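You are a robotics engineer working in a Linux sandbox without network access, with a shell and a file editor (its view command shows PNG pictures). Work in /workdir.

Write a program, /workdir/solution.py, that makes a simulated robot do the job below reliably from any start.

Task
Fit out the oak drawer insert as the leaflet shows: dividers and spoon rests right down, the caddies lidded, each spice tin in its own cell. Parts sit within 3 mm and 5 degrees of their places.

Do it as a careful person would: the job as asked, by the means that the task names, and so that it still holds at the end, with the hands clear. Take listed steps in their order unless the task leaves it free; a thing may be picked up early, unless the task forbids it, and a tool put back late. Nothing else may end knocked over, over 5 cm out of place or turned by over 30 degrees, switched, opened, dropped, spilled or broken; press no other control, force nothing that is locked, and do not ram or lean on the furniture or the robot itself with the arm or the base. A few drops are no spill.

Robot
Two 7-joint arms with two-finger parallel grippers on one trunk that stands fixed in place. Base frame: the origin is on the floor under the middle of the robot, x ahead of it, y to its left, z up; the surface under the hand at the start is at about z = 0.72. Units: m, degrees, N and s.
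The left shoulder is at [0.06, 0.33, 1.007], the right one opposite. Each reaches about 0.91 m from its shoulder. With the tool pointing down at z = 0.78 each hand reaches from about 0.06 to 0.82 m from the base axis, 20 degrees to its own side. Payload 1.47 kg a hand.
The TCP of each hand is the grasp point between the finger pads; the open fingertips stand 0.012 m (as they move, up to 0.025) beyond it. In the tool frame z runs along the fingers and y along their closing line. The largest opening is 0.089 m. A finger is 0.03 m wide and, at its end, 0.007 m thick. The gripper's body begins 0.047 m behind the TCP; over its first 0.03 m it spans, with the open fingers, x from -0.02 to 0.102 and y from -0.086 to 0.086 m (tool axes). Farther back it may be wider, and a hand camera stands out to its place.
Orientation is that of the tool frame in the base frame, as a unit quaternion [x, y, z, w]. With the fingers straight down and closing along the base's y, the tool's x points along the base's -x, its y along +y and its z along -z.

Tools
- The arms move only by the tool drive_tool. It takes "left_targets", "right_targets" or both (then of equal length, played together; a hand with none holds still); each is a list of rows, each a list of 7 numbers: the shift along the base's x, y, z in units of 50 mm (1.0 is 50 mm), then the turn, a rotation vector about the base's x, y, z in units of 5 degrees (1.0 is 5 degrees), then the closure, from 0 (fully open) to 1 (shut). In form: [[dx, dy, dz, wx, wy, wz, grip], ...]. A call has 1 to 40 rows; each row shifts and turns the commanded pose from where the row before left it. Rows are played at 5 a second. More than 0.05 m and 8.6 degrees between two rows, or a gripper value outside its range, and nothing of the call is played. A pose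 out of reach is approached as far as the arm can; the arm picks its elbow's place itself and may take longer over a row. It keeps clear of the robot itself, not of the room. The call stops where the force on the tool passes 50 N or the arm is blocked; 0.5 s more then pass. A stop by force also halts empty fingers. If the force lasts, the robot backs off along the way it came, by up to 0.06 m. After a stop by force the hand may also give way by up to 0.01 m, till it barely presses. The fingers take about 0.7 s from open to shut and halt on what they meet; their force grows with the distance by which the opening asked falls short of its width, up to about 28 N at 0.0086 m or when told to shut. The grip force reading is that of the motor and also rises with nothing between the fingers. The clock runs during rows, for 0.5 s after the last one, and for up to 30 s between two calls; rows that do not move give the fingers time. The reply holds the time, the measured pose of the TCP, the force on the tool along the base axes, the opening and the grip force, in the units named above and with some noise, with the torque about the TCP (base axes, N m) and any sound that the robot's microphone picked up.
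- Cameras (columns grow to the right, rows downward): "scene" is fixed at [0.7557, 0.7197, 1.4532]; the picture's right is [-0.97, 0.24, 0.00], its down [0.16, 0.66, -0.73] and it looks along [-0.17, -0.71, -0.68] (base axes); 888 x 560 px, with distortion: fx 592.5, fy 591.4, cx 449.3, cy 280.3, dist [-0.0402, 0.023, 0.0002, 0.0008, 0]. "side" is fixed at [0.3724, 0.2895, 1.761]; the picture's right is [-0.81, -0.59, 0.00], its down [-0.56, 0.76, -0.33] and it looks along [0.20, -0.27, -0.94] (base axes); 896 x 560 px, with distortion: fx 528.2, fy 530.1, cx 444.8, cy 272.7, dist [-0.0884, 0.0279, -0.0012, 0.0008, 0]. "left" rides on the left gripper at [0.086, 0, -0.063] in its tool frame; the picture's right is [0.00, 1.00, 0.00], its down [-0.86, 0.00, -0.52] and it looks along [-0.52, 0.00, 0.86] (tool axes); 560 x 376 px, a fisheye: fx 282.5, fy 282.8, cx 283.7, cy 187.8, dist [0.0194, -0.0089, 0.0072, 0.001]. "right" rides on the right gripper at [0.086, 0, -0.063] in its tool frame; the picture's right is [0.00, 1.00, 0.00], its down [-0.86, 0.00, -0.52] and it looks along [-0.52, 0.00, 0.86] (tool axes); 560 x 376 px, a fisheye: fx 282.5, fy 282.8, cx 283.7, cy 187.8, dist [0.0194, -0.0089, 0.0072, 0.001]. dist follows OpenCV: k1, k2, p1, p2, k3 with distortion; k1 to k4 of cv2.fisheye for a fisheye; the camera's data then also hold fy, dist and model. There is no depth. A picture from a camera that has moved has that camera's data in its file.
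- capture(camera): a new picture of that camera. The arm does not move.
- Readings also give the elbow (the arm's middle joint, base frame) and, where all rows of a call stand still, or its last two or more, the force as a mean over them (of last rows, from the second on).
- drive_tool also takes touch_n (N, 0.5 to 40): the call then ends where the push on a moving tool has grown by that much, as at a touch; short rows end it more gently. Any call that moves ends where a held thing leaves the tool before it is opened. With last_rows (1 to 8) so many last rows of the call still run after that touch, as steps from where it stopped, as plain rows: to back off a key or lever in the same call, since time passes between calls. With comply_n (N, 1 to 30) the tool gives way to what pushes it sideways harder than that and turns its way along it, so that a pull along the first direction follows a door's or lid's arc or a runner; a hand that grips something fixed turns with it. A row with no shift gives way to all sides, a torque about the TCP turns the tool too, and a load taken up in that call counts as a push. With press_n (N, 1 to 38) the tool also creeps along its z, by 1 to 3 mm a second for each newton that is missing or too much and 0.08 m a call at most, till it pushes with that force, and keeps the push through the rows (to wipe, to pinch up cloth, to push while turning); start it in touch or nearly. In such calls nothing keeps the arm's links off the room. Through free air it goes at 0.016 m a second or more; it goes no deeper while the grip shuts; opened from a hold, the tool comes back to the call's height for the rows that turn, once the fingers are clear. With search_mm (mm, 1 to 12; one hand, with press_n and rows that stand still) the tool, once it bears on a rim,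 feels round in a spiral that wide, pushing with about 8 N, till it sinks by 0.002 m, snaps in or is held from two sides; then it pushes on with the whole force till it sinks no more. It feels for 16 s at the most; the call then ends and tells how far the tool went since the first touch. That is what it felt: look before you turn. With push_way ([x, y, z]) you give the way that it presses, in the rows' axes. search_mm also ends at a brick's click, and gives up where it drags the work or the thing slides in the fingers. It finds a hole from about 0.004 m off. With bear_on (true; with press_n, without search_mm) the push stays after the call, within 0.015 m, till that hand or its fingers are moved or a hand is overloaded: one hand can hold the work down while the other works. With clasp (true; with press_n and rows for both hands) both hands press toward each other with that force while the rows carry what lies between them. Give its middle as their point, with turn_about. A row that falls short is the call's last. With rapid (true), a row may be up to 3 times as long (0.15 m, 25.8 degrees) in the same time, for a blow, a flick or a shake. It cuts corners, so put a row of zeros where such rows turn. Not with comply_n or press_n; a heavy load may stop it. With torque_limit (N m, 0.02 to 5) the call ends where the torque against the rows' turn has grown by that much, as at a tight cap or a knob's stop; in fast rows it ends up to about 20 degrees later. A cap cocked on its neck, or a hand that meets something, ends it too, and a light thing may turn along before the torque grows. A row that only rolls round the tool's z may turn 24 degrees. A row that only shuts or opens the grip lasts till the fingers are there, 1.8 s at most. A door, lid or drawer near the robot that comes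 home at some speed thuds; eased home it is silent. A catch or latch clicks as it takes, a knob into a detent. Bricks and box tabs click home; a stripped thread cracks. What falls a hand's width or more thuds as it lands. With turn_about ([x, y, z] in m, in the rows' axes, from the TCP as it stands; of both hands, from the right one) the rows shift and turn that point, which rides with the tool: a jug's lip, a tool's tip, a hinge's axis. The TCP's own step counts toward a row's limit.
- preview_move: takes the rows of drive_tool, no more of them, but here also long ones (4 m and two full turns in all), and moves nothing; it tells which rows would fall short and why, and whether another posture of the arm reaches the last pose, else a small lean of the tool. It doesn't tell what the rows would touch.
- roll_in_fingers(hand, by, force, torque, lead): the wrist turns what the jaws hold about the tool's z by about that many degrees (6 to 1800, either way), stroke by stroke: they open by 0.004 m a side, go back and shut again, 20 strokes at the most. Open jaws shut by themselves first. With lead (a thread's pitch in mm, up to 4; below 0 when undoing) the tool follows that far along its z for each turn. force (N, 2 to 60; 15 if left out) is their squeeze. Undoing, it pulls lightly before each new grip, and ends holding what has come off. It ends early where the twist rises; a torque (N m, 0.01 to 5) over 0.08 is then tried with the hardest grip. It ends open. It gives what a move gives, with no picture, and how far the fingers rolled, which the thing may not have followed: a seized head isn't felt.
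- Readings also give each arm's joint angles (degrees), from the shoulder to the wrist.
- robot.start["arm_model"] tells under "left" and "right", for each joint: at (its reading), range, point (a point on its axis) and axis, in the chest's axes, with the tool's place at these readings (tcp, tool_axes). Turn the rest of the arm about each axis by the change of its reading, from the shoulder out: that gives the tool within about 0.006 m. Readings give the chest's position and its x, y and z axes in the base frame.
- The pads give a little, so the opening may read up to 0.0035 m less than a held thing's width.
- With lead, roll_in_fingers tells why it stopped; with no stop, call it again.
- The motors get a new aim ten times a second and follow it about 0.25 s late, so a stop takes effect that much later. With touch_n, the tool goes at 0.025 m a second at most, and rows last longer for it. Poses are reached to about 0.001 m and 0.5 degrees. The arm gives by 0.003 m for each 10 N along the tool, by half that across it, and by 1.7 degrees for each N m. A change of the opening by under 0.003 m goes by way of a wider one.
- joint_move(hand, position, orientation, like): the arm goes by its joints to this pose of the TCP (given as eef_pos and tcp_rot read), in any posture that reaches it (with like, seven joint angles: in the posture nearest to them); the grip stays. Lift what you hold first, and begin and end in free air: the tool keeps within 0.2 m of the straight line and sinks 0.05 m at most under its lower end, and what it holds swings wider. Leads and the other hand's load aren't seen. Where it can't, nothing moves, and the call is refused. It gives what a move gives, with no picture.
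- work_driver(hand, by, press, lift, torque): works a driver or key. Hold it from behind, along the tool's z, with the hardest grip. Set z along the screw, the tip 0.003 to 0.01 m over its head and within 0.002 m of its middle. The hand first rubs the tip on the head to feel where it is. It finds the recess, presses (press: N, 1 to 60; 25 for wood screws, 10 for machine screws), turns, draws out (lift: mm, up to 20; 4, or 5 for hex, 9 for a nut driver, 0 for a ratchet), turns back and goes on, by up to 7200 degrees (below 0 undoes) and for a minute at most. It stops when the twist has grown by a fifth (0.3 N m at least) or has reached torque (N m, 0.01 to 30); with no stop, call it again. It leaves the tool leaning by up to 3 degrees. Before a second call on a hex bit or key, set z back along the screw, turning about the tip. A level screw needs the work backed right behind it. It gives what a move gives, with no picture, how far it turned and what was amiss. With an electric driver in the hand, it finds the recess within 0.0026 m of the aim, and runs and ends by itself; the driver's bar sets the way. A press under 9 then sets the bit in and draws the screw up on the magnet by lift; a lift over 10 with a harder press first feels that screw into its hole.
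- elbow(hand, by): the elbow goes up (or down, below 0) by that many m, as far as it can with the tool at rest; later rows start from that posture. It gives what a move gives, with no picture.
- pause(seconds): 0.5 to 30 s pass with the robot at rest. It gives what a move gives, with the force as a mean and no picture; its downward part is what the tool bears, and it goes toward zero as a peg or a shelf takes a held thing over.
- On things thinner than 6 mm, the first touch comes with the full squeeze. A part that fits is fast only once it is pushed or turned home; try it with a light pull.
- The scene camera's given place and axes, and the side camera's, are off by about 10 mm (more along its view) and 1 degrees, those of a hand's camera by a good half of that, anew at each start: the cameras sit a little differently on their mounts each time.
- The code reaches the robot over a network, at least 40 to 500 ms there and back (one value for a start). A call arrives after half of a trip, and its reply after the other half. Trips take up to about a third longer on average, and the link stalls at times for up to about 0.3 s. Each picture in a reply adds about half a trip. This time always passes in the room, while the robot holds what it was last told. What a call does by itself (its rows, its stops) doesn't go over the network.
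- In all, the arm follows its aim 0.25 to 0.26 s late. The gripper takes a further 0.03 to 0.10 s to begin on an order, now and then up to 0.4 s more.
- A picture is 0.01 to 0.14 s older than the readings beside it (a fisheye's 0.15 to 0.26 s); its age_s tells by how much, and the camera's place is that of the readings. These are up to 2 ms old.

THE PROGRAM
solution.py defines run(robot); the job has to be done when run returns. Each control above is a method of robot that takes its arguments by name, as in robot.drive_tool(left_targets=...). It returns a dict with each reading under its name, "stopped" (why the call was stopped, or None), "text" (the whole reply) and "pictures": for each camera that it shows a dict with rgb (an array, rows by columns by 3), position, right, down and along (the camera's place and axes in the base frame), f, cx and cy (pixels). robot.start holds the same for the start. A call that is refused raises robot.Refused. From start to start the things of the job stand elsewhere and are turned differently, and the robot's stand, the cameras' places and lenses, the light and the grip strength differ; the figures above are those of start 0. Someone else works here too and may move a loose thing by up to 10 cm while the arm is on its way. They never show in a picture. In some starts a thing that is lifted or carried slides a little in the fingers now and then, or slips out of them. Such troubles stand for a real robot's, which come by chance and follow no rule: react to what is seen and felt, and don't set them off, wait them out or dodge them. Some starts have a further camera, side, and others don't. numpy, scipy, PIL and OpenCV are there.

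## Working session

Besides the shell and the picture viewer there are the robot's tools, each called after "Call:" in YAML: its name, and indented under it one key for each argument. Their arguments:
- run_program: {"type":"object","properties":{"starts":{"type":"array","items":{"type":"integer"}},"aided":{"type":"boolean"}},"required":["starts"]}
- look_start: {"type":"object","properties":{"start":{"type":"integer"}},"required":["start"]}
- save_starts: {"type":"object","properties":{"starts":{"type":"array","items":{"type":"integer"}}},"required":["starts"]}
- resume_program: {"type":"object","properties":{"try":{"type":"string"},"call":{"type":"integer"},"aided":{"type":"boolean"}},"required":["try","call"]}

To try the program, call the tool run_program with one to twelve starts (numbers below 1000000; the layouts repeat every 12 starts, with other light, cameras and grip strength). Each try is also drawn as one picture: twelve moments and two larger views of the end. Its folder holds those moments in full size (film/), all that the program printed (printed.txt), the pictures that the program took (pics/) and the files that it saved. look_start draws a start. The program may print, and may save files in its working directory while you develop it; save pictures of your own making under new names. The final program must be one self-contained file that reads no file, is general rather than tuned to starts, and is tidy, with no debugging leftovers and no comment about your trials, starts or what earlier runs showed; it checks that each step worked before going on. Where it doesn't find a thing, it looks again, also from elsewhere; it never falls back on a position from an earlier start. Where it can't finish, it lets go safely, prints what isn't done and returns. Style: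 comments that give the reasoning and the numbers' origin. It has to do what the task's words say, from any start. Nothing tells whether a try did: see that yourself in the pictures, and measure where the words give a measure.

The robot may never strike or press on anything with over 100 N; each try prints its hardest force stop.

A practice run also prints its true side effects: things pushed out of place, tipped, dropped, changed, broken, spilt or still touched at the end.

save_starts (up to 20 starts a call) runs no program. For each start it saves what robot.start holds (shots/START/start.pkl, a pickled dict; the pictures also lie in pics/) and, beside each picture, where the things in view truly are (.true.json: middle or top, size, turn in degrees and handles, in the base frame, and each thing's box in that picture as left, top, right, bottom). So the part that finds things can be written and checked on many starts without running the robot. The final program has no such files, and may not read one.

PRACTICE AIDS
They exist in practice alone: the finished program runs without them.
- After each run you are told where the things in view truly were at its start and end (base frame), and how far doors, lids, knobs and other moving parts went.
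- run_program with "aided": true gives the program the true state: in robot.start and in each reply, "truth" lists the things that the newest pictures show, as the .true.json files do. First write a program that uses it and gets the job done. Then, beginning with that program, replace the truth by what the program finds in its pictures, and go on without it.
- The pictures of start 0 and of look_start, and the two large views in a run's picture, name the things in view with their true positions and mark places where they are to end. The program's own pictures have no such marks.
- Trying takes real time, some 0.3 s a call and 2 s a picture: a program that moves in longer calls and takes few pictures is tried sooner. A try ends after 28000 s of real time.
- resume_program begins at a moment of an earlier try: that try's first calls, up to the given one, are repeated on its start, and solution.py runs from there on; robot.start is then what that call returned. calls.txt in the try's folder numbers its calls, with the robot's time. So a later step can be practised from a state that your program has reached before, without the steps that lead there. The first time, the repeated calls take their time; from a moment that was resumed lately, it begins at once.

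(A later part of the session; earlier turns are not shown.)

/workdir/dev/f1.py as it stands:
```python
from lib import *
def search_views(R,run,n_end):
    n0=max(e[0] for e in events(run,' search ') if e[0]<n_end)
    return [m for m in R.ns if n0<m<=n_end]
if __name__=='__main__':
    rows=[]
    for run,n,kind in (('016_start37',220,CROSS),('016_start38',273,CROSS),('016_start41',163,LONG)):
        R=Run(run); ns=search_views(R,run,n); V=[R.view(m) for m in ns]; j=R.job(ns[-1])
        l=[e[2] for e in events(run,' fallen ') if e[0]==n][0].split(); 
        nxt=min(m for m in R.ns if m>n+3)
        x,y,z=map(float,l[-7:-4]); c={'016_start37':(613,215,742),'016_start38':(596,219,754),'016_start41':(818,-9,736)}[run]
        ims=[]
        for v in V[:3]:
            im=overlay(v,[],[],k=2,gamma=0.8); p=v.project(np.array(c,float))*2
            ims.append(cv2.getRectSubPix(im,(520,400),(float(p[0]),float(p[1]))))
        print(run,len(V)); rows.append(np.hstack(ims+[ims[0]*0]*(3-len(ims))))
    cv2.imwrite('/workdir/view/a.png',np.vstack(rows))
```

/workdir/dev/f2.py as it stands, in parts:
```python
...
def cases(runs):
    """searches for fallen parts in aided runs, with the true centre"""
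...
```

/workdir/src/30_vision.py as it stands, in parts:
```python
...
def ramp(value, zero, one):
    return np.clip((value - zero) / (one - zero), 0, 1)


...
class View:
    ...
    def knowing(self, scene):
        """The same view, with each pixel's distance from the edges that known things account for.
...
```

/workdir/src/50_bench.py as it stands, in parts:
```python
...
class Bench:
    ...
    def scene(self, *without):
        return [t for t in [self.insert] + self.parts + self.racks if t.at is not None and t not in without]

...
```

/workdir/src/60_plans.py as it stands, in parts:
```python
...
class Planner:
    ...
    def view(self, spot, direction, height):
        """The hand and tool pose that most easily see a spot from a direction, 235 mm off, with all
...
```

```bash
cd /workdir; sed -n 1,270p src/70_job.py
```

```text
# ================================================================ the job

SAFE = 120              # mm over the table at which an empty hand travels: the lids' knobs end at 90
SQUEEZE = 10            # the grip is at its hardest when asked for 8.6 mm less than the width
IN_PLACE = (2.5, 4)     # mm and degrees: the 3 and 5 asked for, less what the pictures may be off by
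TRIES = 12              # for each place


class Job:
    def __init__(self, robot):
        self.arms, self.bench = Arms(robot), Bench()
        self.planner = Planner(self.bench, self.arms.hands)
        self.load = None
        self.tries = collections.Counter()
        self.searched = collections.defaultdict(list)       # part: the spots where it was sought in vain

    # ------------------------------------------------------------ getting about

    def lifted(self, tool, height, way=UP):
        """A tool's pose drawn back along a way, if need be, till all of the hand is that high over the table."""
        lowest = apply(tool, hand_shape(WIDEST / 2).points)[:, 2].min() - self.bench.table
        return pose(way / way[2] * max(0, height - lowest)) @ tool

    def rise(self, hands):
        if any(self.lifted(hand.at, SAFE - 10)[2, 3] > hand.at[2, 3] for hand in hands):
            self.arms.move({hand: self.lifted(hand.at, SAFE) for hand in hands}, 25)
        for hand in hands:
            self.arms.raise_elbow(hand)

    def home(self, hand):
        return pose((400, 400 * hand.side, self.bench.table + 250), attitude(0))

    def park(self, hand):
        if not hand.parked:
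            self.rise([hand])
            hand.closure = 0.0
            self.arms.move({hand: self.home(hand)})
            self.arms.unwind(hand, self.home(hand))
            hand.parked = True

    def travel(self, targets):
        """Take empty hands up, across and down, with the other one out of the way."""
        for hand in self.arms.hands:
            if hand not in targets:
                self.park(hand)
        self.rise(targets)
        over = {hand: self.lifted(tool, SAFE) for hand, tool in targets.items()}
        self.arms.go(over)
        if any(over[hand][2, 3] > tool[2, 3] + 1 for hand, tool in targets.items()):
            self.arms.go(targets, 25)

    def view_from(self, hand, tool):
        hand.closure = 0.0
        self.travel({hand: tool})
        return self.arms.look(hand)

    def views_about(self, spot, first=45):
        """Views of a spot from straight above and from four sides, as far as the arms get there."""
        spot = np.array([*np.clip(spot[:2], *BENCH), self.bench.table + 35])
        directions = [turn(0, 0, yaw) @ turn(0, 33, 0) @ UP for yaw in range(first, first + 360, 90)] + [UP]
        stations = [self.planner.view(spot, direction, self.bench.table + SAFE) for direction in directions]
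        stations = sorted(filter(None, stations), key=lambda s: (s[0].parked, s[0].side, s[0].twist(s[1])))
        return [self.view_from(*station) for station in stations]

    # ------------------------------------------------------------ finding things

    def survey(self):
        """Pictures of the whole bench, each hand over its own half. The camera looks 31 degrees
        back toward the fingers, so a tool tilted outward by nearly that looks straight down."""
        stations = [(420, 330, 210, 0, -20), (580, 390, 190, 0, -25), (720, 350, 190, 0, -30), (720, 180, 190, 0, -30),
                    (690, 30, 190, -10, -30), (560, 190, 190, 0, -25), (540, 20, 210, 0, -25), (450, 120, 170, 0, -10)]
        return [self.view_from(hand, pose((x, y * hand.side, self.bench.table + z), attitude(0, tilt_x * hand.side, tilt_y)))
                for hand in self.arms.hands for x, y, z, tilt_x, tilt_y in stations]

    def views_round_insert(self):
        """Near views of the insert with the hands turned and tilted every way, for calibrate()."""
        stations = [(0, 150, 150, -100, -20, 0), (20, 70, 140, -125, 0, 0), (-20, 140, 130, 0, 0, -10),
                    (0, 120, 150, 90, 0, 0), (0, 190, 140, 100, 20, 0)]
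        return [self.view_from(hand, pose(self.bench.insert.at[:3, 3] + (x, y * hand.side, z),
                                          attitude(yaw * hand.side, tilt_x * hand.side, tilt_y)))
                for hand in self.arms.hands[::-1] for x, y, z, yaw, tilt_x, tilt_y in stations]

    def take_stock(self):
        """Find the insert, calibrate the cameras on it, and find the parts."""
        bench, insert = self.bench, Thing(INSERT.shape)
        for hand in self.arms.hands:
            self.rise([hand])
            # The wrist may swing wide as it unwinds: this is done well away from the wall.
            self.arms.unwind(hand, pose((0, -100 * hand.side, 0)) @ self.home(hand))
        views = self.survey()
        bench.insert.at = insert.at = proposals(INSERT, [np.eye(3)], bench.table, 0, views, BENCH, [])[0]
        views += self.views_round_insert()
        bench.insert.at = None
        calibrate(insert, views, [], self.arms.hands)
        # Its outline is the same either way round; the grooves and the channel aren't.
        insert = max(insert, Thing(INSERT.shape, insert.at @ pose(rotation=turn(0, 0, 180))), key=lambda way: support(way, views, [])[0])
        if calibrate(insert, views, [], self.arms.hands) < SEEN:
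            raise Mishap("the insert isn't to be seen")
        bench.insert.at, bench.table = insert.at, insert.at[2, 3]
        log("insert", show(insert.at), [delta(h.mount_error, np.eye(4)) for h in self.arms.hands])  #D
        # A small part's edges may fit a bit of a large one, so the large ones go first. What is
        # found no longer misleads, which gives a second round a better chance.
        for part in 2 * sorted(bench.parts, key=lambda p: -p.shape.size.prod()):
            if part.at is None:
                bench.find(part, views)
        bench.note_layout()

    def search(self):
        """Look for each thing that has gone astray: about where it last was, then ever farther off."""
        def stations(part):
            grid = spots((360, 560, 760), (-420, -210, 0, 210, 420), self.bench.table)
            last = grid[0] if part.last is None else apply(part.last, part.shape.middle)
            return [last, last] + sorted(grid, key=lambda spot: np.linalg.norm(spot - last))

        while True:
            wanted = [(part, spot) for part in self.bench.missing() for spot in stations(part)[len(self.searched[part]):]]
            if not wanted:
                return
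            part, spot = wanted[0]
            self.searched[part].append(spot)
            log("search", part.name, spot.round())  #D
            self.bench.take_in(part, self.views_about(spot, 45 * len(self.searched[part])), spot)
            if part.at is not None:
                del self.searched[part]

    # ------------------------------------------------------------ handling a part

    def pick(self, part, planner):
        """Plan, look at the part once more from just above it, and take hold of it; returns the plan."""
        arms, bench = self.arms, self.bench
        for _ in range(3):
            plan, believed = planner(), part.corners
            if plan is None:
                return None
            log("plan", part.name, round(plan.cost, 1), plan.width, {h.name: (h.angles(part.at @ t).round(), t[:3, 3].round()) for h, t in plan.holds.items()})  #D
            # The fingers come in as steeply as the pads' planes allow.
            closing = part.at[:3, :3] @ next(iter(plan.holds.values()))[:3, 1]
            way, top = unit(UP - closing * closing[2]), part.corners[:, 2].max() - bench.table
            for hand in plan.holds:
                hand.closure = 0.0 if plan.width < 10 else float(max(0, 1 - (plan.width + 40) / WIDEST))
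            around = max(top, 60, bench.top_under(part.corners, 70, part) - bench.table)
            self.travel({hand: self.lifted(part.at @ plan.lean @ hold, around + 12, way) for hand, hold in plan.holds.items()})
            if not bench.confirm(part, [arms.look(hand) for hand in plan.holds], 0.8 * SEEN):
                raise Mishap(f"the {part.name} isn't where it was")
            if np.abs(part.corners - believed).max() < 4:
                break
        hands, tools = list(plan.holds), {hand: part.at @ plan.lean @ hold for hand, hold in plan.holds.items()}
        part.failed += tools.values()
        roomy = all(np.isfinite(self.planner.cost(hand, tool[None], plan.width, GAP, part)) for hand, tool in tools.items())
        arms.open_to(hands, plan.width + 2 * (GAP if roomy else TIGHT))
        for targets, within in (({hand: self.lifted(tool, top + 3, way) for hand, tool in tools.items()}, (1.2, 1.2, 2, 1, 1, 1)),
                                (tools, (1, 1, 0.8, 1, 1, 1))):
            if arms.move(targets, 4, touch_n=5):
                raise Mishap(f"the fingers met something by the {part.name}")
            arms.settle(targets, within)
        self.load = self.close_on(part, plan, tools)
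        del part.failed[-len(hands):]
        return plan

    def close_on(self, part, plan, tools):
        """Shut the fingers, which were to be at these tool poses; returns the load."""
        holds = {}
        for hand, tool in tools.items():
            # The pads centre the part and square it up; only errors within their plane remain.
            error = inverse(tool) @ hand.at
            holds[hand] = plan.holds[hand] @ pose(error[:3, 3] * [1, 0, 1], turn(0, turn_vector(error[:3, :3])[1], 0))
        self.arms.open_to(tools, plan.width - SQUEEZE)
        if not all(hand.holds(plan.width) for hand in tools):
            self.arms.open_to(tools, max(plan.width, *(hand.opening for hand in tools)) + 2 * GAP)
            raise Mishap(f"the fingers didn't get the {part.name}")
        return Load(self.arms, part, holds, plan.width)

    def transport(self, place):
        """Lift the load and carry it to above a place, 15 mm clear of all that stands in between
        and of any part that may stand there unnoticed (62 mm)."""
        load, part = self.load, self.load.part
        swept = np.vstack(np.linspace(part.corners, apply(place, part.shape.corners), 30))
        height = max(self.bench.top_under(swept, 20, part), self.bench.table + 62) + 15
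        load.carry(load.above(part.at, height), 12)
        inject(self, load.above(place, height))  #D
        load.carry(load.above(place, height))

    def let_go(self):
        load, self.load = self.load, None
        self.arms.open_to(load.holds, max(load.width, *(hand.opening for hand in load.holds)) + 2 * TIGHT)
        self.arms.move({hand: self.lifted(hand.at, SAFE - 10) for hand in load.holds}, 10)
        self.arms.open_to(load.holds, WIDEST)

    def set_down(self, rotations):
        """Put the load down on a free place, in the first of these rotations that the arms can manage."""
        load, part = self.load, self.load.part
        for rotation in rotations:
            costs = [(sum(self.planner.cost(hand, (at @ hold)[None], load.width, TIGHT, part)[0]
                          for hand, hold in load.holds.items()) + abs(at[1, 3]) / 100, at)
                     for at in self.planner.free_places(part, rotation)]
            cost, place = min(costs, key=lambda option: option[0], default=(np.inf, None))
            if np.isfinite(cost):
                break
        else:
            raise Mishap(f"there is no room to put the {part.name} down")
        self.transport(place)
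        load.move(raised(place, 12), 5, touch_n=4)
        load.settle(raised(place, 12), (2, 2, 3, 0.7, 0.7, 2))
        load.move(raised(place, -10), 1.5, touch_n=4)
        self.bench.put(part, raised(place, 0) if angle(part.at[:3, 2], place[:3, 2]) > 3 else pose((*part.at[:2, 3], place[2, 3]), place[:3, :3]))
        self.let_go()

    def free_hands(self):
        """Put down whatever is held. Failing that, sink till it rests on something and let go there."""
        if self.load is None:
            return
        load = self.load
        try:
            if load.secure():
                return self.set_down([load.taken_from[:3, :3], load.part.at[:3, :3]])
        except Mishap as mishap:
            print(mishap)
        if any(hand.squeeze > 3 and hand.opening > 3 for hand in load.holds):
            sink = min(hand.at[2, 3] for hand in load.holds) - self.bench.table - 25
            self.arms.move({hand: raised(hand.at, -sink) for hand in load.holds}, 2.5, touch_n=4)
        load.follow()
        self.bench.lose(load.part)
        self.let_go()

    def stand_up(self, part, rotation):
        """Stand a part that can't be fitted from where it lies upright on a free place."""
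        plan = self.pick(part, lambda: self.planner.upright(part, rotation))
        if plan is None:
            return False
        if plan.relay:
            # Long parts are brought clear of the kit before they are turned.
            self.load.carry(self.load.above(part.at, self.bench.table + SAFE), 12)
            self.load.carry(self.load.above(pose(apply(plan.place, part.shape.middle) - part.middle) @ part.at, self.bench.table + SAFE))
            self.load.carry(plan.place)
            self.take_over(part, plan.relay)
            rotation = plan.relay.place[:3, :3]
        else:
            rotation = plan.place[:3, :3]
        self.set_down([rotation])
        return True

    def come_beside(self, part, tools):
        """Bring shut fingers down to poses next to a part."""
        part.failed += tools.values()
        for hand in tools:
            hand.closure = 1.0
        self.travel({hand: self.lifted(tool, SAFE - 20) for hand, tool in tools.items()})
        if self.arms.move({hand: raised(tool, 3) for hand, tool in tools.items()}, 4, touch_n=4):
            raise Mishap(f"the fingers met something by the {part.name}")
        self.arms.settle(tools, (1, 1, 0.8, 1, 1, 1))

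    def shove(self, part):
        """Push a part that no grip suits out into the open; returns False if no push helps."""
        push = self.planner.shove(part)
        if push is None:
            return False
        hand, tool, shift = push
        log("shove", part.name, hand.name, hand.angles(tool).round(), tool[:3, 3].round(), shift.round())  #D
        self.come_beside(part, {hand: tool})
        # No part weighs over 1.5 N: a push of 4 N means that it has jammed.
        self.arms.move({hand: pose(shift) @ tool}, 5, touch_n=4)
        self.arms.move({hand: pose(-3 * unit(shift)) @ hand.at})
        self.bench.lose(part, pose((hand.at - tool)[:3, 3] * (1, 1, 0)) @ part.at)
        return True

    def clasp(self, part):
        """Lift a long divider that no grip suits by its ends, between both hands, and lay it down
        in the open; returns False if that can't be done."""
```

```bash
cd /workdir; sed -n 270,520p src/70_job.py; cat src/90_debug.py
```

```text
        in the open; returns False if that can't be done."""
        arms, plan = self.arms, self.planner.clasp(part)
        if plan is None:
            return False
        tools, shift = plan
        log("clasp", part.name, [(h.angles(t).round(), t[:3, 3].round()) for h, t in tools.items()], shift.round())  #D
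        self.come_beside(part, tools)
        inward = {hand: unit((part.middle - tool[:3, 3]) * (1, 1, 0)) for hand, tool in tools.items()}
        if not arms.move({hand: pose((RUN_UP + 6) * inward[hand]) @ tool for hand, tool in tools.items()}, 1.5, touch_n=4):
            raise Mishap(f"the fingers didn't get the {part.name}")
        # The hands press within one call, so its 40 rows do it all: press, up, across, and down to 3 mm over the table.
        swept = np.vstack(np.linspace(part.corners, part.corners + shift, 30))
        up = (self.bench.top_under(swept, 30, part) + 25 - part.corners[:, 2].min()) * UP
        legs = ((3, 0 * UP), (8, up), (20, shift * (1, 1, 0)), (9, (shift[2] + 3) * UP - up))
        rows = [np.r_[leg / count, 0, 0, 0] for count, leg in legs for _ in range(count)]
        arms.play({hand: rows for hand in tools}, press_n=10, clasp=True)
        self.bench.lose(part, pose(np.mean([hand.at - tool for hand, tool in tools.items()], 0)[:3, 3]) @ part.at)
        arms.move({hand: pose(-12 * inward[hand]) @ hand.at for hand in tools}, 3)
        return True

    def take_over(self, part, plan):
        """Pass the load to the other hand."""
        arms, (giver,), ((taker, hold),) = self.arms, self.load.holds, plan.holds.items()
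        tool, width = part.at @ hold, self.load.width
        log("take over", taker.name, taker.angles(tool).round(), plan.width, hold[:3, 3].round())  #D
        arms.open_to([taker], plan.width + 2 * GAP)
        try:
            arms.go({taker: tool @ pose(-130 * UP)})
            arms.go({taker: tool @ pose(-60 * UP)}, 20)
            arms.settle({taker: tool @ pose(-60 * UP)}, (1, 1, 1, 1, 1, 1))
            if arms.move({taker: tool}, 4, touch_n=4):
                raise Mishap(f"the fingers met something by the {part.name}")
            arms.settle({taker: tool}, (0.8, 0.8, 0.8, 1, 1, 1))
            self.load = self.close_on(part, plan, {taker: tool})
            self.load.taken_from = plan.place
            arms.open_to([giver], width + 2 * GAP)
        finally:
            spare = arms.other(*self.load.holds)
            arms.move({spare: spare.at @ pose(-110 * UP)}, 10)
            self.park(spare)

    # ------------------------------------------------------------ fitting a part

    def filler(self, number):
        return next((part for part in self.bench.parts if part.place == number), None)

    def target(self, number):
        """Where a place of the leaflet is now. A lid's is on its caddy, which has 1.5 mm of play."""
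        seat = LEAFLET[number].seat
        if LEAFLET[number].kind is LID:
            caddy = min((p.seat for p in self.bench.parts if p.kind is CADDY), key=lambda s: np.linalg.norm((s - seat)[:2, 3]))
            seat = pose((*caddy[:2, 3], seat[2, 3]), turn(0, 0, bearing(caddy[:3, 0])))
        return self.bench.insert.at @ seat

    def accept(self, part, number):
        """Count a part as fitted if it is in that place."""
        mismatch = part.kind.mismatch(part.at, self.target(number))
        log("accept", part.name, np.round(mismatch, 2), (inverse(self.target(number)) @ part.at)[:3, 3].round(1))  #D
        if np.less(mismatch, IN_PLACE).all():
            part.place, part.seat = number, inverse(self.bench.insert.at) @ part.at
        return part.place == number

    def witness(self, part, holder):
        """A view of a held board's face, which its own hand's camera sees only edge on."""
        hand = self.arms.other(holder)
        out = unit(part.at[:3, 1] * [1, 1, 0] * np.sign(part.at[1, 1]) * hand.side)
        tool = pose(part.middle + 130 * out + 160 * UP, attitude(bearing(out), *20 * np.cross(UP, out)[:2]))
        self.arms.go({hand: tool})
        view = self.arms.look(hand)
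        self.arms.go({hand: pose(80 * out) @ tool})
        # The two cameras differ by up to 1 mm: move this view so that it agrees on the insert.
        seen = Thing(INSERT.shape, self.bench.insert.at)
        if fit(seen, [view], self.bench.scene(self.bench.insert), (1, 1, 0.5, 0.01, 0.01, 0.2)) > SEEN:
            view.given = self.bench.insert.at @ inverse(seen.at) @ view.given
        return view

    def look_in_hand(self, doubtful):
        """See where the insert is, and whether the part has slid in the fingers. The pick is more exact
        than this picture, so a slide within its error is believed only when there is doubt."""
        load, part, bench = self.load, self.load.part, self.bench
        views = [self.arms.look(hand) for hand in load.holds]
        load.follow()
        if not bench.confirm(bench.insert, views, 0.8 * SEEN):
            raise Mishap("the insert isn't where it was")
        if part.kind is LONG:
            return
        (hand,), fits = load.holds, []
        view, error = (self.witness(part, hand), 1.8) if part.kind in (CROSS, REST) else (views[0], 2.8)
        scene = bench.scene(part) + [Thing(hand_shape(load.width), hand.at)] * (view.hand is not hand)
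        # It may have sunk by nearly as much as the fingers reached down over it.
        for sink in np.arange(0, max(1, part.corners[:, 2].max() - hand.at[2, 3] + fingertip(load.width) - 4), 9):
            seen = Thing(part.shape, raised(part.at, -sink), held=True)
            fits.append((fit(seen, [view], scene, (3, 1, 3, 0.1, 3, 3 if part.kind is LID else 0.1),
                             (6, 0, 6, 0, 7, 0), hand.at[:3, :3]) - 0.04 * (sink > 0), seen))
        score, seen = max(fits, key=lambda found: found[0])
        closing = hand.at[:3, 1]        # along this line the pads say more than the picture
        seen.at = pose(closing * (closing @ (part.middle - seen.middle))) @ seen.at
        slide = np.linalg.norm(seen.corners - part.corners, axis=1).max()
        log("hand fit", round(score, 2), round(slide, 1), (np.reshape(delta(seen.at, part.at), (2, 3)) @ hand.at[:3, :3]).round(1).ravel())  #D
        if score > 0.7 * SEEN and (slide > error or doubtful):
            load.holds[hand] = inverse(seen.at) @ hand.at
            load.follow()

    def lower(self, place, depth):
        """Put the load down into a place that is depth deep; returns whether it is well in.
        A push of 5 N is felt for sure, and doesn't yet turn a part in a shallow grip."""
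        load, part = self.load, self.load.part
        if load.move(raised(place, depth + 3), 3, touch_n=5):
            return False
        # The tightest places leave 0.5 mm a side and 1.5 mm of chamfer; 0.25 degrees is 0.45 mm at a cross divider's end.
        load.settle(raised(place, depth + 3), (0.5, 0.5, 1.5, 0.6, 0.6, 0.25 if part.kind in (LONG, CROSS) else 0.6))
        # Little guides a tin or a caddy (3.5 and 1.5 mm of play): it is centred once more just over the floor.
        if part.kind in (CADDY, *TINS.values()) and not load.move(raised(place, 4), 1.5, touch_n=5):
            load.settle(raised(place, 3), (0.5, 0.5, 1.5, 0.8, 0.8, 5))
        short = depth
        for force in (5, 7, 10, 10):
            before = short
            stopped = load.move(raised(place, -4), 1.5, touch_n=force)
            short = (part.corners - apply(place, part.shape.corners))[:, 2].max()
            log("lowered", bool(stopped), round(short, 2), delta(part.at, place), [h.force for h in load.holds])  #D
            if short < 1.5 or (force > 5 and before - short < 1):
                break
        return short < max(2.5, 0.25 * depth)

    def fit_part(self, part, number):
        """Take a part to a place; returns False if no grip suits both ends."""
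        bench, arms = self.bench, self.arms
        plan = self.pick(part, lambda: self.planner.into(part, self.target(number)))
        if plan is None:
            return False
        turned = inverse(self.target(number)) @ plan.place          # by one of its symmetries
        depth = PLUG if part.kind is LID else RIM - LEAFLET[number].seat[2, 3]
        self.transport(raised(plan.place, depth + 15))
        # A divider has under 2 mm of play along its length: if it catches, it is tried farther along.
        for attempt, along in enumerate((0, 0, -1.2, 1.2, -2.4, 2.4, -3.6, 3.6) if part.kind in (LONG, CROSS) else (0, 0, 0, 0)):
            self.look_in_hand(attempt > 0)
            place = self.target(number) @ turned
            if self.lower(place @ pose((along, 0, 0)), depth):
                break
            self.load.carry(raised(place, depth + 18), 8)
        else:
            raise Mishap(f"the {part.name} doesn't go down")
        hands = list(self.load.holds)
        self.let_go()
        bench.put(part, place)
        views = [arms.look(hand) for hand in hands]
        if not (self.measure(part, views) and self.accept(part, number)):
            raise Mishap(f"the {part.name} isn't seen in its place")
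        return True

    def measure(self, part, views):
        """Fit a part that should be in the insert; returns whether it shows. One view can't tell
        height and lean from place, so those are left free only where there are views all round."""
        seen, swing = Thing(part.shape, part.at), 80 / part.shape.size.max()
        doubt = (1.5, 1.5, 1.5, 1, swing, swing) if len(views) > 2 else (1.5, 1.5, 0.01, 0.01, 0.01, swing)
        score = fit(seen, views, self.bench.scene(part), doubt, axes=part.at[:3, :3])
        log("measure", part.name, round(score, 2), delta(seen.at, part.at))  #D
        self.bench.put(part, seen.at if score > 0.7 * SEEN else None)
        return part.at is not None

    def fill(self, number):
        """Get one place filled, or one step nearer to that."""
        bench = self.bench
        loose = [p for p in bench.parts if p.kind is LEAFLET[number].kind and p.place is None and p.at is not None]
        if bench.insert.at is None or not loose:
            raise Mishap(f"the {LEAFLET[number].kind.name if bench.insert.at is not None else 'insert'} isn't to be found")
        # One that has fallen may lie in the way of the others.
        part = min(loose, key=lambda p: (p.last is None, np.linalg.norm(p.middle[:2] - (300, 0))))
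        log("==== step", number, part.name)  #D
        if self.accept(part, number):
            return
        # Where neither a grip nor a push will do, a loose part next to it is taken out of the way.
        distances = {p: part.beside(apply(p.at, p.shape.points)).min() for p in bench.parts
                     if p is not part and p.place is None and p.at is not None}
        for chosen in [part] + sorted((p for p in distances if distances[p] < 45), key=distances.get):
            try:
                if chosen.kind is part.kind:
                    moved = self.fit_part(chosen, number) or self.stand_up(chosen, self.target(number)[:3, :3])
                else:
                    moved = self.stand_up(chosen, turn(0, 0, bearing(chosen.at[:3, 0])))
                if moved or chosen is part and (self.clasp(part) or self.shove(part)):
                    return
            except (Mishap, self.arms.robot.Refused):
                if self.load is None:
                    bench.lose(chosen)
                raise
        bench.lose(part)                # it may lie otherwise than was thought
        raise Mishap(f"no grip suits the {part.name}")

    def inspect(self, step):
        """Look at a finished step from all round, and again at the lids and tins next to it,
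        which the fingers may have shifted."""
        bench = self.bench
        middle = np.mean([self.target(n)[:3, 3] for n, place in enumerate(LEAFLET) if place.step == step], 0)
        log("==== inspect", step)  #D
        views = self.views_about(middle)
        if not bench.confirm(bench.insert, views, 0.8 * SEEN):
            raise Mishap("the insert isn't where it was")
        for part in bench.parts:
            number = part.place
            if number is not None and (LEAFLET[number].step == step or step >= 7 and LEAFLET[number].step >= 6):
                part.checked = self.measure(part, views) and self.accept(part, number)

    def undone(self):
        return [n for n in range(len(LEAFLET)) if not (self.filler(n) and self.filler(n).checked)]

    def advance(self):
        """Work on the earliest step that isn't done; returns False when there is nothing more to try."""
        undone = self.undone()
        due = [n for n in undone if LEAFLET[n].step == LEAFLET[undone[0]].step]
        empty = [n for n in due if not self.filler(n)]
        # After three tries at one place the step's others come first, which may clear the way.
        number = min(empty or due, key=lambda n: self.tries[n] // 3, default=None)
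        if number is None or self.tries[number] >= TRIES:
            return False
        self.tries[number] += 1
        self.free_hands()
        self.search()
        if empty:
            self.fill(number)
        else:
            self.inspect(LEAFLET[number].step)
        return True

    def attempt(self, action):
        """Do something that may go wrong; returns its result, or True after a mishap."""
        try:
            return action()
        except (Mishap, self.arms.robot.Refused) as mishap:
            print("Mishap:", mishap)
            log("MISHAP", mishap)  #D
            return True

    def run(self):
        for _ in range(3):
            if self.bench.insert.at is None or not self.bench.spots:
                self.attempt(self.take_stock)
        while self.bench.spots and self.attempt(self.advance):
            pass
        self.attempt(self.free_hands)
        for hand in self.arms.hands:
            self.attempt(functools.partial(self.park, hand))
        left = [LEAFLET[n].kind.name for n in self.undone()]
        print("Not done: " + ", ".join(left) if left else "All parts are in their places.")


def run(robot):
    Job(robot).run()


import time as _time, pickle as _pickle
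DROPS = [((0,1),.5),((2,3),1),((9,10),.7),((4,5,6),.3)]
_LOG = {"t": 0, "n": 0, "f": None, "truth": {}, "dropped": set()}
np.set_printoptions(suppress=True, linewidth=250, legacy="1.25")
def log(*a):
    if _LOG["f"] is None: _LOG["f"] = open("log.txt", "w")
    print("%6.1f c%d cpu%d" % (_LOG["t"], _LOG["n"], _time.process_time()), *a, file=_LOG["f"], flush=True)
def show(T): return "%.1f %.1f %.1f yaw %.1f tilt %.1f" % (*T[:3, 3], np.degrees(np.arctan2(T[1, 0], T[0, 0])), angle(T[:3, 2], UP))
def delta(A, B): return difference(A, B).round(2).tolist()
def log_reply(r):
    _LOG["n"] += _LOG["t"] > 0 or r["t"] > 0; _LOG["t"] = r["t"]
    if "rng" not in _LOG: _LOG["rng"] = np.random.default_rng(int(abs(r["left_eef_pos"][0] + r["right_eef_pos"][1]) * 1e4))
    snd = [l for l in r["text"].split("\n") if "sound" in l.lower() or "thud" in l or "heard" in l]
    log("  >", *["%s %s o%.1f/%.0f F%s j%s" % (h[0], (1000 * np.array(r[h + "_eef_pos"])).round(1).tolist(), 1000 * r[h + "_opening"], r[h + "_finger_force"], np.round(r[h + "_wrist_force"]).astype(int).tolist(), np.round(r[h + "_joint angles"]).astype(int)[[2, 5, 6]].tolist() + [int(1000 * r[h + "_elbow"][1])]) for h in ("left", "right")], r["stopped"] or "", snd or "")
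def log_picture(r, hand):
    _LOG["n"] += 1
    b = _LOG["job"].bench
    with open("pics.pkl", "ab") as f:
        _pickle.dump(dict(n=_LOG["n"], hand=hand.name, at=hand.at, opening=hand.opening, mount=hand.mount_error, truth=r.get("truth"), scene=[(t.name, t.at) for t in b.scene() if t.name != "rack"], table=b.table,
                          racks=[(t.at, list(zip(t.shape.stuff, t.shape.round, np.stack([t.shape.centres - t.shape.halves, t.shape.centres + t.shape.halves], 2)))) for t in b.racks], spots=b.spots), f)
    for t in r.get("truth") or []:
        key = (t["name"], tuple(t["centre"]), t["yaw"], t["tilt"])
        if key not in _LOG["truth"]: _LOG["truth"][key] = 1; log("  truth", *key)
def inject(job, at):
    part, load, rng = job.load.part, job.load, _LOG["rng"]
    n = job.bench.parts.index(part)
    if "drops" not in _LOG:
        _LOG["drops"] = {int(rng.choice(c)) for c, p in DROPS if rng.uniform() < p}
        log("DROPS", _LOG["drops"])
    if n in _LOG["drops"] and n not in _LOG["dropped"]:
        _LOG["dropped"].add(n)
        share = rng.uniform(0, 1) ** 1.5 * (0.3 if n < 4 else 1)
        mid = nudged(part.at, share * difference(at, part.at), part.at[:3, 3])
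        load.carry(mid)
        log("DROP", part.name, round(share, 2))
        keep = {h: h.closure for h in load.holds}
        way = unit(at[:3, 3] - part.at[:3, 3]) * rng.uniform(3, 18)
        for h in load.holds: h.closure = float(max(0, 1 - (load.width + 4) / WIDEST))
        job.arms.play({h: [np.r_[way, 0, 0, 0]] * 2 + [np.zeros(6)] * 2 for h in load.holds})
        for h in load.holds: h.closure = keep[h]
        job.arms.play({h: [np.zeros(6)] * 3 for h in load.holds})
        load.follow()
        if not load.secure(): raise Mishap("dropped on purpose")
_init = Job.__init__
def _hook(self, robot): _LOG["job"] = self; _init(self, robot)
Job.__init__ = _hook
```

```bash
cd /workdir/dev; cat f2.py f3.py f4.py f5.py; cat sub.py; cat lib.py
```

```text
from f1 import *
import ast
NAME={v:k for k,v in KD.items()}
def cases(runs):
    """searches for fallen parts in aided runs, with the true centre"""
    for run in runs:
        R=Run(run); txt=open(f'/workdir/runs/{run}/log.txt').read().split('\n'); seen=[]
        for n,_,l in events(run,' search '):
            name=re.search(r'search (.*?) \[',l).group(1); spot=np.array(re.search(r'\[(.*)\]',l).group(1).split(),float); kind=KN[name]
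            nxt=min([e[0] for e in events(run,' fallen ') if e[0]>n],default=None)
            if nxt is None: continue
            ns=[m for m in R.ns if n<m<=nxt]; j=R.job(ns[-1]); known=[p.middle for p in j.bench.parts if p.kind is kind and p.at is not None]
            T=[t for m in ns for t in R.P[m]['truth'] or [] if t['name']==NAME[kind] and all(np.linalg.norm(np.array(t['centre'])*1e3-k)>8 for k in known)]
            if not T: continue
            t=T[-1]; key=(tuple(t['centre']),tuple(spot))
            if sum(np.allclose(k[0],key[0],atol=0.003) for k in seen)>=2: continue
            seen.append(key)
            for p in j.bench.parts:
                if p.at is not None and j.bench.insert.beside(p.middle[None])[0]<0: p.place=0; p.seat=inverse(j.bench.insert.at)@p.at
            part=[p for p in j.bench.parts if p.kind is kind and p.at is None][0]
            prev=max(m for m in R.ns if m<n)
            yield dict(run=run,n=n,R=R,ns=ns,j=j,part=part,spot=spot,centre=np.array(t['centre'])*1e3,yaw=t['yaw'],tilt=t['tilt'])
def true_pose(c,V):
    part,b=c['part'],c['j'].bench; best=(0,None)
    for roll in {c['tilt'],-c['tilt']}:
        for dy in (0,180):
            Rm=turn(0,0,c['yaw']+dy)@turn(roll,0,0); t=Thing(part.shape,pose(c['centre']-Rm@part.shape.middle,Rm))
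            s=fit(t,V,b.scene(),(1,1,1,3,3,3)); best=max(best,(s,t.at),key=lambda x:x[0])
    return best
if __name__=='__main__':
    for c in cases(sys.argv[1:]):
        if c['part'].kind not in (LONG,CROSS): continue
        V=[c['R'].view(m) for m in c['ns']]; s,at=true_pose(c,V); b=c['j'].bench
        print(c['run'],c['n'],c['part'].name,c['spot'],c['centre'],c['tilt'],len(V),'true score %.2f gap %.1f'%(s,b.gap(c['part'].shape,at,c['part'])),(apply(at,c['part'].shape.middle)-c['centre']).round(1),[int(support(Thing(c['part'].shape,at),[v],b.scene())[1]) for v in V])
from f2 import *
import lib
k=int(sys.argv[1]); 
for i,c in enumerate(cases(sys.argv[2:])):
    if i%2!=k: continue
    V=[c['R'].view(m) for m in c['ns']]; b=c['j'].bench; part=c['part']; t0=time.time()
    s,at=true_pose(c,[v.knowing(b.scene()) for v in V])
    L=[]; VERB[0]=0; lib.log=lambda *a: L.append(a)
    b.find_fallen(part,V,np.array([c['spot'][:2]-130,c['spot'][:2]+130]))
    f=[a for a in L if a[0] in('hunt',)]
    err=None if part.at is None else (np.linalg.norm(part.middle-c['centre']).round(1),round(angle(part.at[:3,2],UP)-c['tilt']))
    print(c['run'][-2:],c['n'],part.name[:5],c['centre'],c['tilt'],'true %.2f'%s,'hunts',[a[3] for a in f],'err',err,'BAD' if not err or err[0]>3 or abs(err[1])>8 else '','%.0fs'%(time.time()-t0),flush=True)
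from f2 import *
for i,c in enumerate(cases(sys.argv[1:])):
    b=c['j'].bench; part=c['part']; kind=part.kind
    V=[c['R'].view(m).knowing(b.scene()) for m in c['ns']]; s,T=true_pose(c,V); area=np.array([c['spot'][:2]-130,c['spot'][:2]+130])
    flat=[l for l in kind.lies if np.abs(l[2]).max()>0.9999]
    for lies,r in ((flat,15),(kind.lies,12)):
        t0=time.time(); P=proposals(kind,lies,b.table,r,V,area,b.scene()); dt=time.time()-t0
        d=[np.linalg.norm(apply(at,kind.shape.middle)-c['centre']) for at in P]
        near=[k for k in range(len(P)) if d[k]<12][:4]
        print(c['run'][-2:],c['n'],len(lies),len(P),'%.0fs'%dt,[(k,round(d[k]),round(angle(P[k][:3,2],UP)),b.gap(kind.shape,raised(P[k],3),part)<0) for k in near],'top',[(apply(at,kind.shape.middle).round().astype(int).tolist(),round(angle(at[:3,2],UP))) for at in P[:2]],flush=True)
from f2 import *
ims=[]
for c,h in zip([c for c in cases(['016_start37','016_start38','016_start41']) if c['n'] in (204,241,149)],(765,772,752)):
    b=c['j'].bench; V0=[c['R'].view(m) for m in c['ns']]; V=[v.knowing(b.scene()) for v in V0]
    grid=c['spot'][:2]-220+PITCH*np.stack(np.meshgrid(np.arange(176),np.arange(176)),-1)
    row=[]
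    for VV in (V0,V):
        e=plan_edges(VV,grid,h,OAK,b.scene()); row.append(cv2.cvtColor(cv2.resize(np.uint8(np.clip(np.linalg.norm(e,axis=2)*400,0,255)),(376,376)),8))
    im=np.uint8(np.clip(V[-1].rgb[:,:,::-1]*1.2,0,255)); im[V[-1].to_known<0.5]=(255,0,0); row.append(im)
    ims.append(np.hstack(row))
cv2.imwrite('/workdir/view/a.png',np.vstack(ims))
def sub(f,a,b):
    f='/workdir/src/'+{'g':'10_geometry','k':'20_kit','v':'30_vision','a':'40_arms','b':'50_bench','p':'60_plans','j':'70_job','d':'90_debug','h':'00_head'}[f]+'.py'
    s=open(f).read(); assert s.count(a)==1,(f,s.count(a),a); open(f,'w').write(s.replace(a,b))
import sys,glob,pickle,json,time,os
sys.path.insert(0,'/workdir/dev')
from mont import mont
for _f in sorted(glob.glob('/workdir/src/[1-8]*.py')): exec(compile(open(_f).read(),_f,'exec'))
def loadpic(f):
    p=json.load(open(f[:-4]+'.json')); p['rgb']=cv2.imread(f)[:,:,::-1].copy(); return p
KD={'oak drawer insert':INSERT,'long divider':LONG,'cross divider':CROSS,'spoon rest':REST,'walnut caddy':CADDY,'caddy lid':LID,**{k+' tin':v for k,v in TINS.items()}}
SH={k:v.shape for k,v in KD.items()}; KN={v.name:v for v in KD.values()}
VERB=[0]
def log(*a):
    if VERB[0]: print(*a)
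def log_reply(r): pass
def delta(A, B): return np.r_[A[:3, 3] - B[:3, 3], turn_vector(A[:3, :3] @ B[:3, :3].T)].round(2).tolist()
def truth(n):
    T={}
    for f in glob.glob(f'/workdir/shots/{n%12}/pics/*.true.json'):
        for t in json.load(open(f))['things']: T[(t['name'],tuple(t['centre']))]=t
    return [Thing(SH[t['name']],pose([t['centre'][0]*1e3,t['centre'][1]*1e3,t['foot_top_z'][0]*1e3],turn(0,0,t['yaw'])),t['name']) for t in T.values()]
def survey_files(n): return [x for x in sorted(glob.glob(f'/workdir/runs/007_start{n}/pics/*.png')) if '000_' not in x]
MOUNT=pose([86.4,0,-63.6],Rotation.from_matrix(np.array([[0,1,0],[-.8563,0,-.5165],[-.5165,0,.8563]]).T).as_matrix())
class FakeHand:
    def __init__(s,n): s.name=n; s.opening=88.9; s.mount_error=np.eye(4); s.white=np.ones(3)
def mkview(f,h,opening=88.9):
    p=loadpic(f); h.opening=opening
    h.at=pose(np.array(p['position'])*1e3,Rotation.from_matrix(np.array([p['right'],p['down'],p['along']]).T).as_matrix())@inverse(MOUNT)
    return View(p,h)
def survey(n):
    H={k:FakeHand(k) for k in ('left','right')}
    return H,[mkview(f,H['right' if 'right' in f else 'left']) for f in survey_files(n)]
def yaw(T): return np.degrees(np.arctan2(T[1,0],T[0,0]))
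def show(T): return f"{T[0,3]:.2f} {T[1,3]:.2f} {T[2,3]:.2f} yaw {yaw(T):.2f} tilt {angle(T[:3,2],UP):.1f}"
def overlay(v,things,scene,k=2,gamma=0.7,crop=None):
    im=cv2.resize((np.clip(v.rgb/255,0,1)**gamma*255).astype(np.uint8)[:,:,::-1],None,fx=k,fy=k,interpolation=cv2.INTER_CUBIC); pts=[]
    for t in things:
        for e in edges_of(t,[v],scene,0):
            o,m=e.match(np.zeros(len(e.points)),1.3); pts.append(e.pixels)
            for p,mm in zip(e.pixels,m):
                cv2.circle(im,tuple(np.rint(((p+0.5)*k-0.5)*16).astype(int)),14,(0,255,0) if mm>0.5 else (0,255,255) if mm>0.2 else (255,0,255),-1,cv2.LINE_AA,4)
    if crop and pts:
        c=(np.concatenate(pts).min(0)+np.concatenate(pts).max(0))/2*k
        im=cv2.getRectSubPix(im,(crop,crop),(float(int(c[0])),float(int(c[1]))))
    return im
def calibrated(n):
    H,V=survey(n); T,M=pickle.load(open(f'/workdir/dev/cal{n}.pkl','rb'))
    for h,m in zip(H.values(),M): h.mount_error=m
    return H,V,Thing(INSERT.shape,T,'insert')
np.set_printoptions(suppress=True,linewidth=200,legacy='1.25')
from collections import defaultdict
def edge_stats(acc,thing,views,scene,fold=(1,1,0),blur=2.0):
    """pool residuals by model edge"""
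    sh=thing.shape
    for e in edges_of(thing,views,scene,2):
        o,m=e.match(np.zeros(len(e.points)),blur); loc=apply(inverse(thing.at),e.points); g=e.gain@thing.at[:3,:3]
        from scipy.spatial import cKDTree
        idx=cKDTree(sh.points).query(loc)[1]
        for i,oo,mm,gg in zip(idx,o,m,g):
            if mm<0.3: continue
            p=sh.points[i]; t=sh.tangents[i]; n=sh.normals[i]
            if sh.smooth[i]: key=('sil',round(np.hypot(*p[:2]),1)); row=[gg@unit(n.sum(0)),0]
            elif abs(np.abs(t).max()-1)>1e-9: key=('rim',round(np.hypot(*p[:2]),1),round(p[2],1)); row=[gg@n[0],gg@n[1]]
            else:
                ax=np.abs(t).argmax(); oth=[k for k in range(3) if k!=ax]; sg=np.where(np.array(fold)*(p<0),-1,1)
                key=('xyz'[ax],)+tuple(round(p[k]*sg[k],1) for k in oth); row=[gg[k]*sg[k] for k in oth]
            acc[key].append((*row,oo))
def edge_report(acc,minn=60):
    for key in sorted(acc,key=str):
        a=np.array(acc[key])
        if len(a)<minn: continue
        w=np.ones(len(a))
        for _ in range(5):
            A=a[:,:2]*w[:,None]; x=np.linalg.solve(A.T@a[:,:2]+np.eye(2)*5,A.T@a[:,2]); r=a[:,2]-a[:,:2]@x; w=1/(1+(r/0.5)**2)
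        print(key,len(a),'shift',x.round(2),'mad %.2f'%np.median(np.abs(r)))

class FakeRobot:
    class Refused(Exception): pass
    def __init__(s,n=0): s.start=pickle.load(open(f'/workdir/shots/{n}/start.pkl','rb'))
def truejob(n):
    j=Job(FakeRobot(n)); b=j.bench
    for t in truth(n):
        p=[p for p in [b.insert]+b.parts if p.at is None and p.shape is t.shape][0]; p.at=t.at
    b.note_layout()
    return j
def pics(run):
    out={}
    with open(f'/workdir/runs/{run}/pics.pkl','rb') as f:
        while True:
            try: p=pickle.load(f); out[p['n']]=p
            except EOFError: return out
class Run:
    def __init__(s,run):
        s.run=run; s.P=pics(run); s.H={k:FakeHand(k) for k in ('left','right')}
        s.files=[x for x in sorted(glob.glob(f'/workdir/runs/{run}/pics/*.png'),key=lambda x:int(os.path.basename(x).split('_')[0])) if '/000_' not in x]
        s.ns=list(s.P)
        for p in s.P.values(): s.H[p['hand']].mount_error=p['mount']
    def view(s,n):
        p=s.P[n]; h=s.H[p['hand']]; h.at=p['at']; h.opening=p['opening']
        v=View(loadpic(s.files[s.ns.index(n)]),h); v.tool=p['at']; return v
    def scene(s,n): return [Thing(KN[name].shape,at,name) for name,at in s.P[n]['scene']]
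    def job(s,n):
        j=Job(FakeRobot(0)); b=j.bench; b.table=s.P[n]['table']
        for name,at in s.P[n]['scene']:
            q=[q for q in [b.insert]+b.parts if q.at is None and q.name==name][0]; q.at=at
        b.racks=[Thing(Shape(sol),at,'rack') for at,sol in s.P[n].get('racks',[])]; b.spots=s.P[n].get('spots',[])
        return j
import re
def events(run,pat):
    out=[];kind=None
    for l in open(f'/workdir/runs/{run}/log.txt'):
        m=re.search(r'==== step \d+ (.*)',l)
        if m: kind=m.group(1).strip()
        if pat in l: out.append((int(l.split()[1][1:]),kind,l.strip()))
    return out
def held(R,n,kind):
    v=R.view(n); sc=R.scene(n)
    part=min([t for t in sc if t.name==kind],key=lambda t:np.linalg.norm(t.middle-v.tool[:3,3]))
    return v,sc,part
```

```bash
cd /workdir/dev; cat > f6.py <<'EOF'
from f2 import *
def thin(v):
    rgb=v.rgb
    dx, dy = (cv2.Sobel(rgb, cv2.CV_32F, *order, scale=1 / 4) for order in ((1, 0), (0, 1)))
    xx, yy, xy = (dx * dx).sum(2), (dy * dy).sum(2), (dx * dy).sum(2)
    mag=np.sqrt(xx+yy); a=0.5*np.arctan2(2*xy,xx-yy)
    P=np.float32(np.dstack(np.meshgrid(np.arange(rgb.shape[1]),np.arange(rgb.shape[0])))); n=np.dstack([np.cos(a),np.sin(a)])
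    s=lambda k: cv2.remap(mag,P+np.float32(k*n),None,cv2.INTER_LINEAR)
    ridge=mag-np.minimum(s(2.5),s(-2.5))
    c=ridge/(5+0.06*np.linalg.norm(rgb,axis=2))
    return ramp(c,0.3,1.2)*((mag>=s(1))&(mag>s(-1)))
ims=[]
for c in [c for c in cases(['016_start37','016_start38','016_start41']) if c['n'] in (204,241,149)]:
    b=c['j'].bench; V=[c['R'].view(m).knowing(b.scene()) for m in c['ns']]
    row=[]
    for v in V[:1]+V[-1:]:
        row.append(np.uint8(np.clip(v.rgb[:,:,::-1]*1.2,0,255)))
        e=thin(v); im=np.uint8(np.dstack([e,e*(v.to_known>2),e*(v.to_known>2)])*255); row.append(im)
    ims.append(np.hstack(row))
cv2.imwrite('/workdir/view/a.png',cv2.resize(np.vstack(ims),None,fx=0.85,fy=0.85,interpolation=cv2.INTER_AREA))
EOF
python3 f6.py
```

```text
(no output)
```

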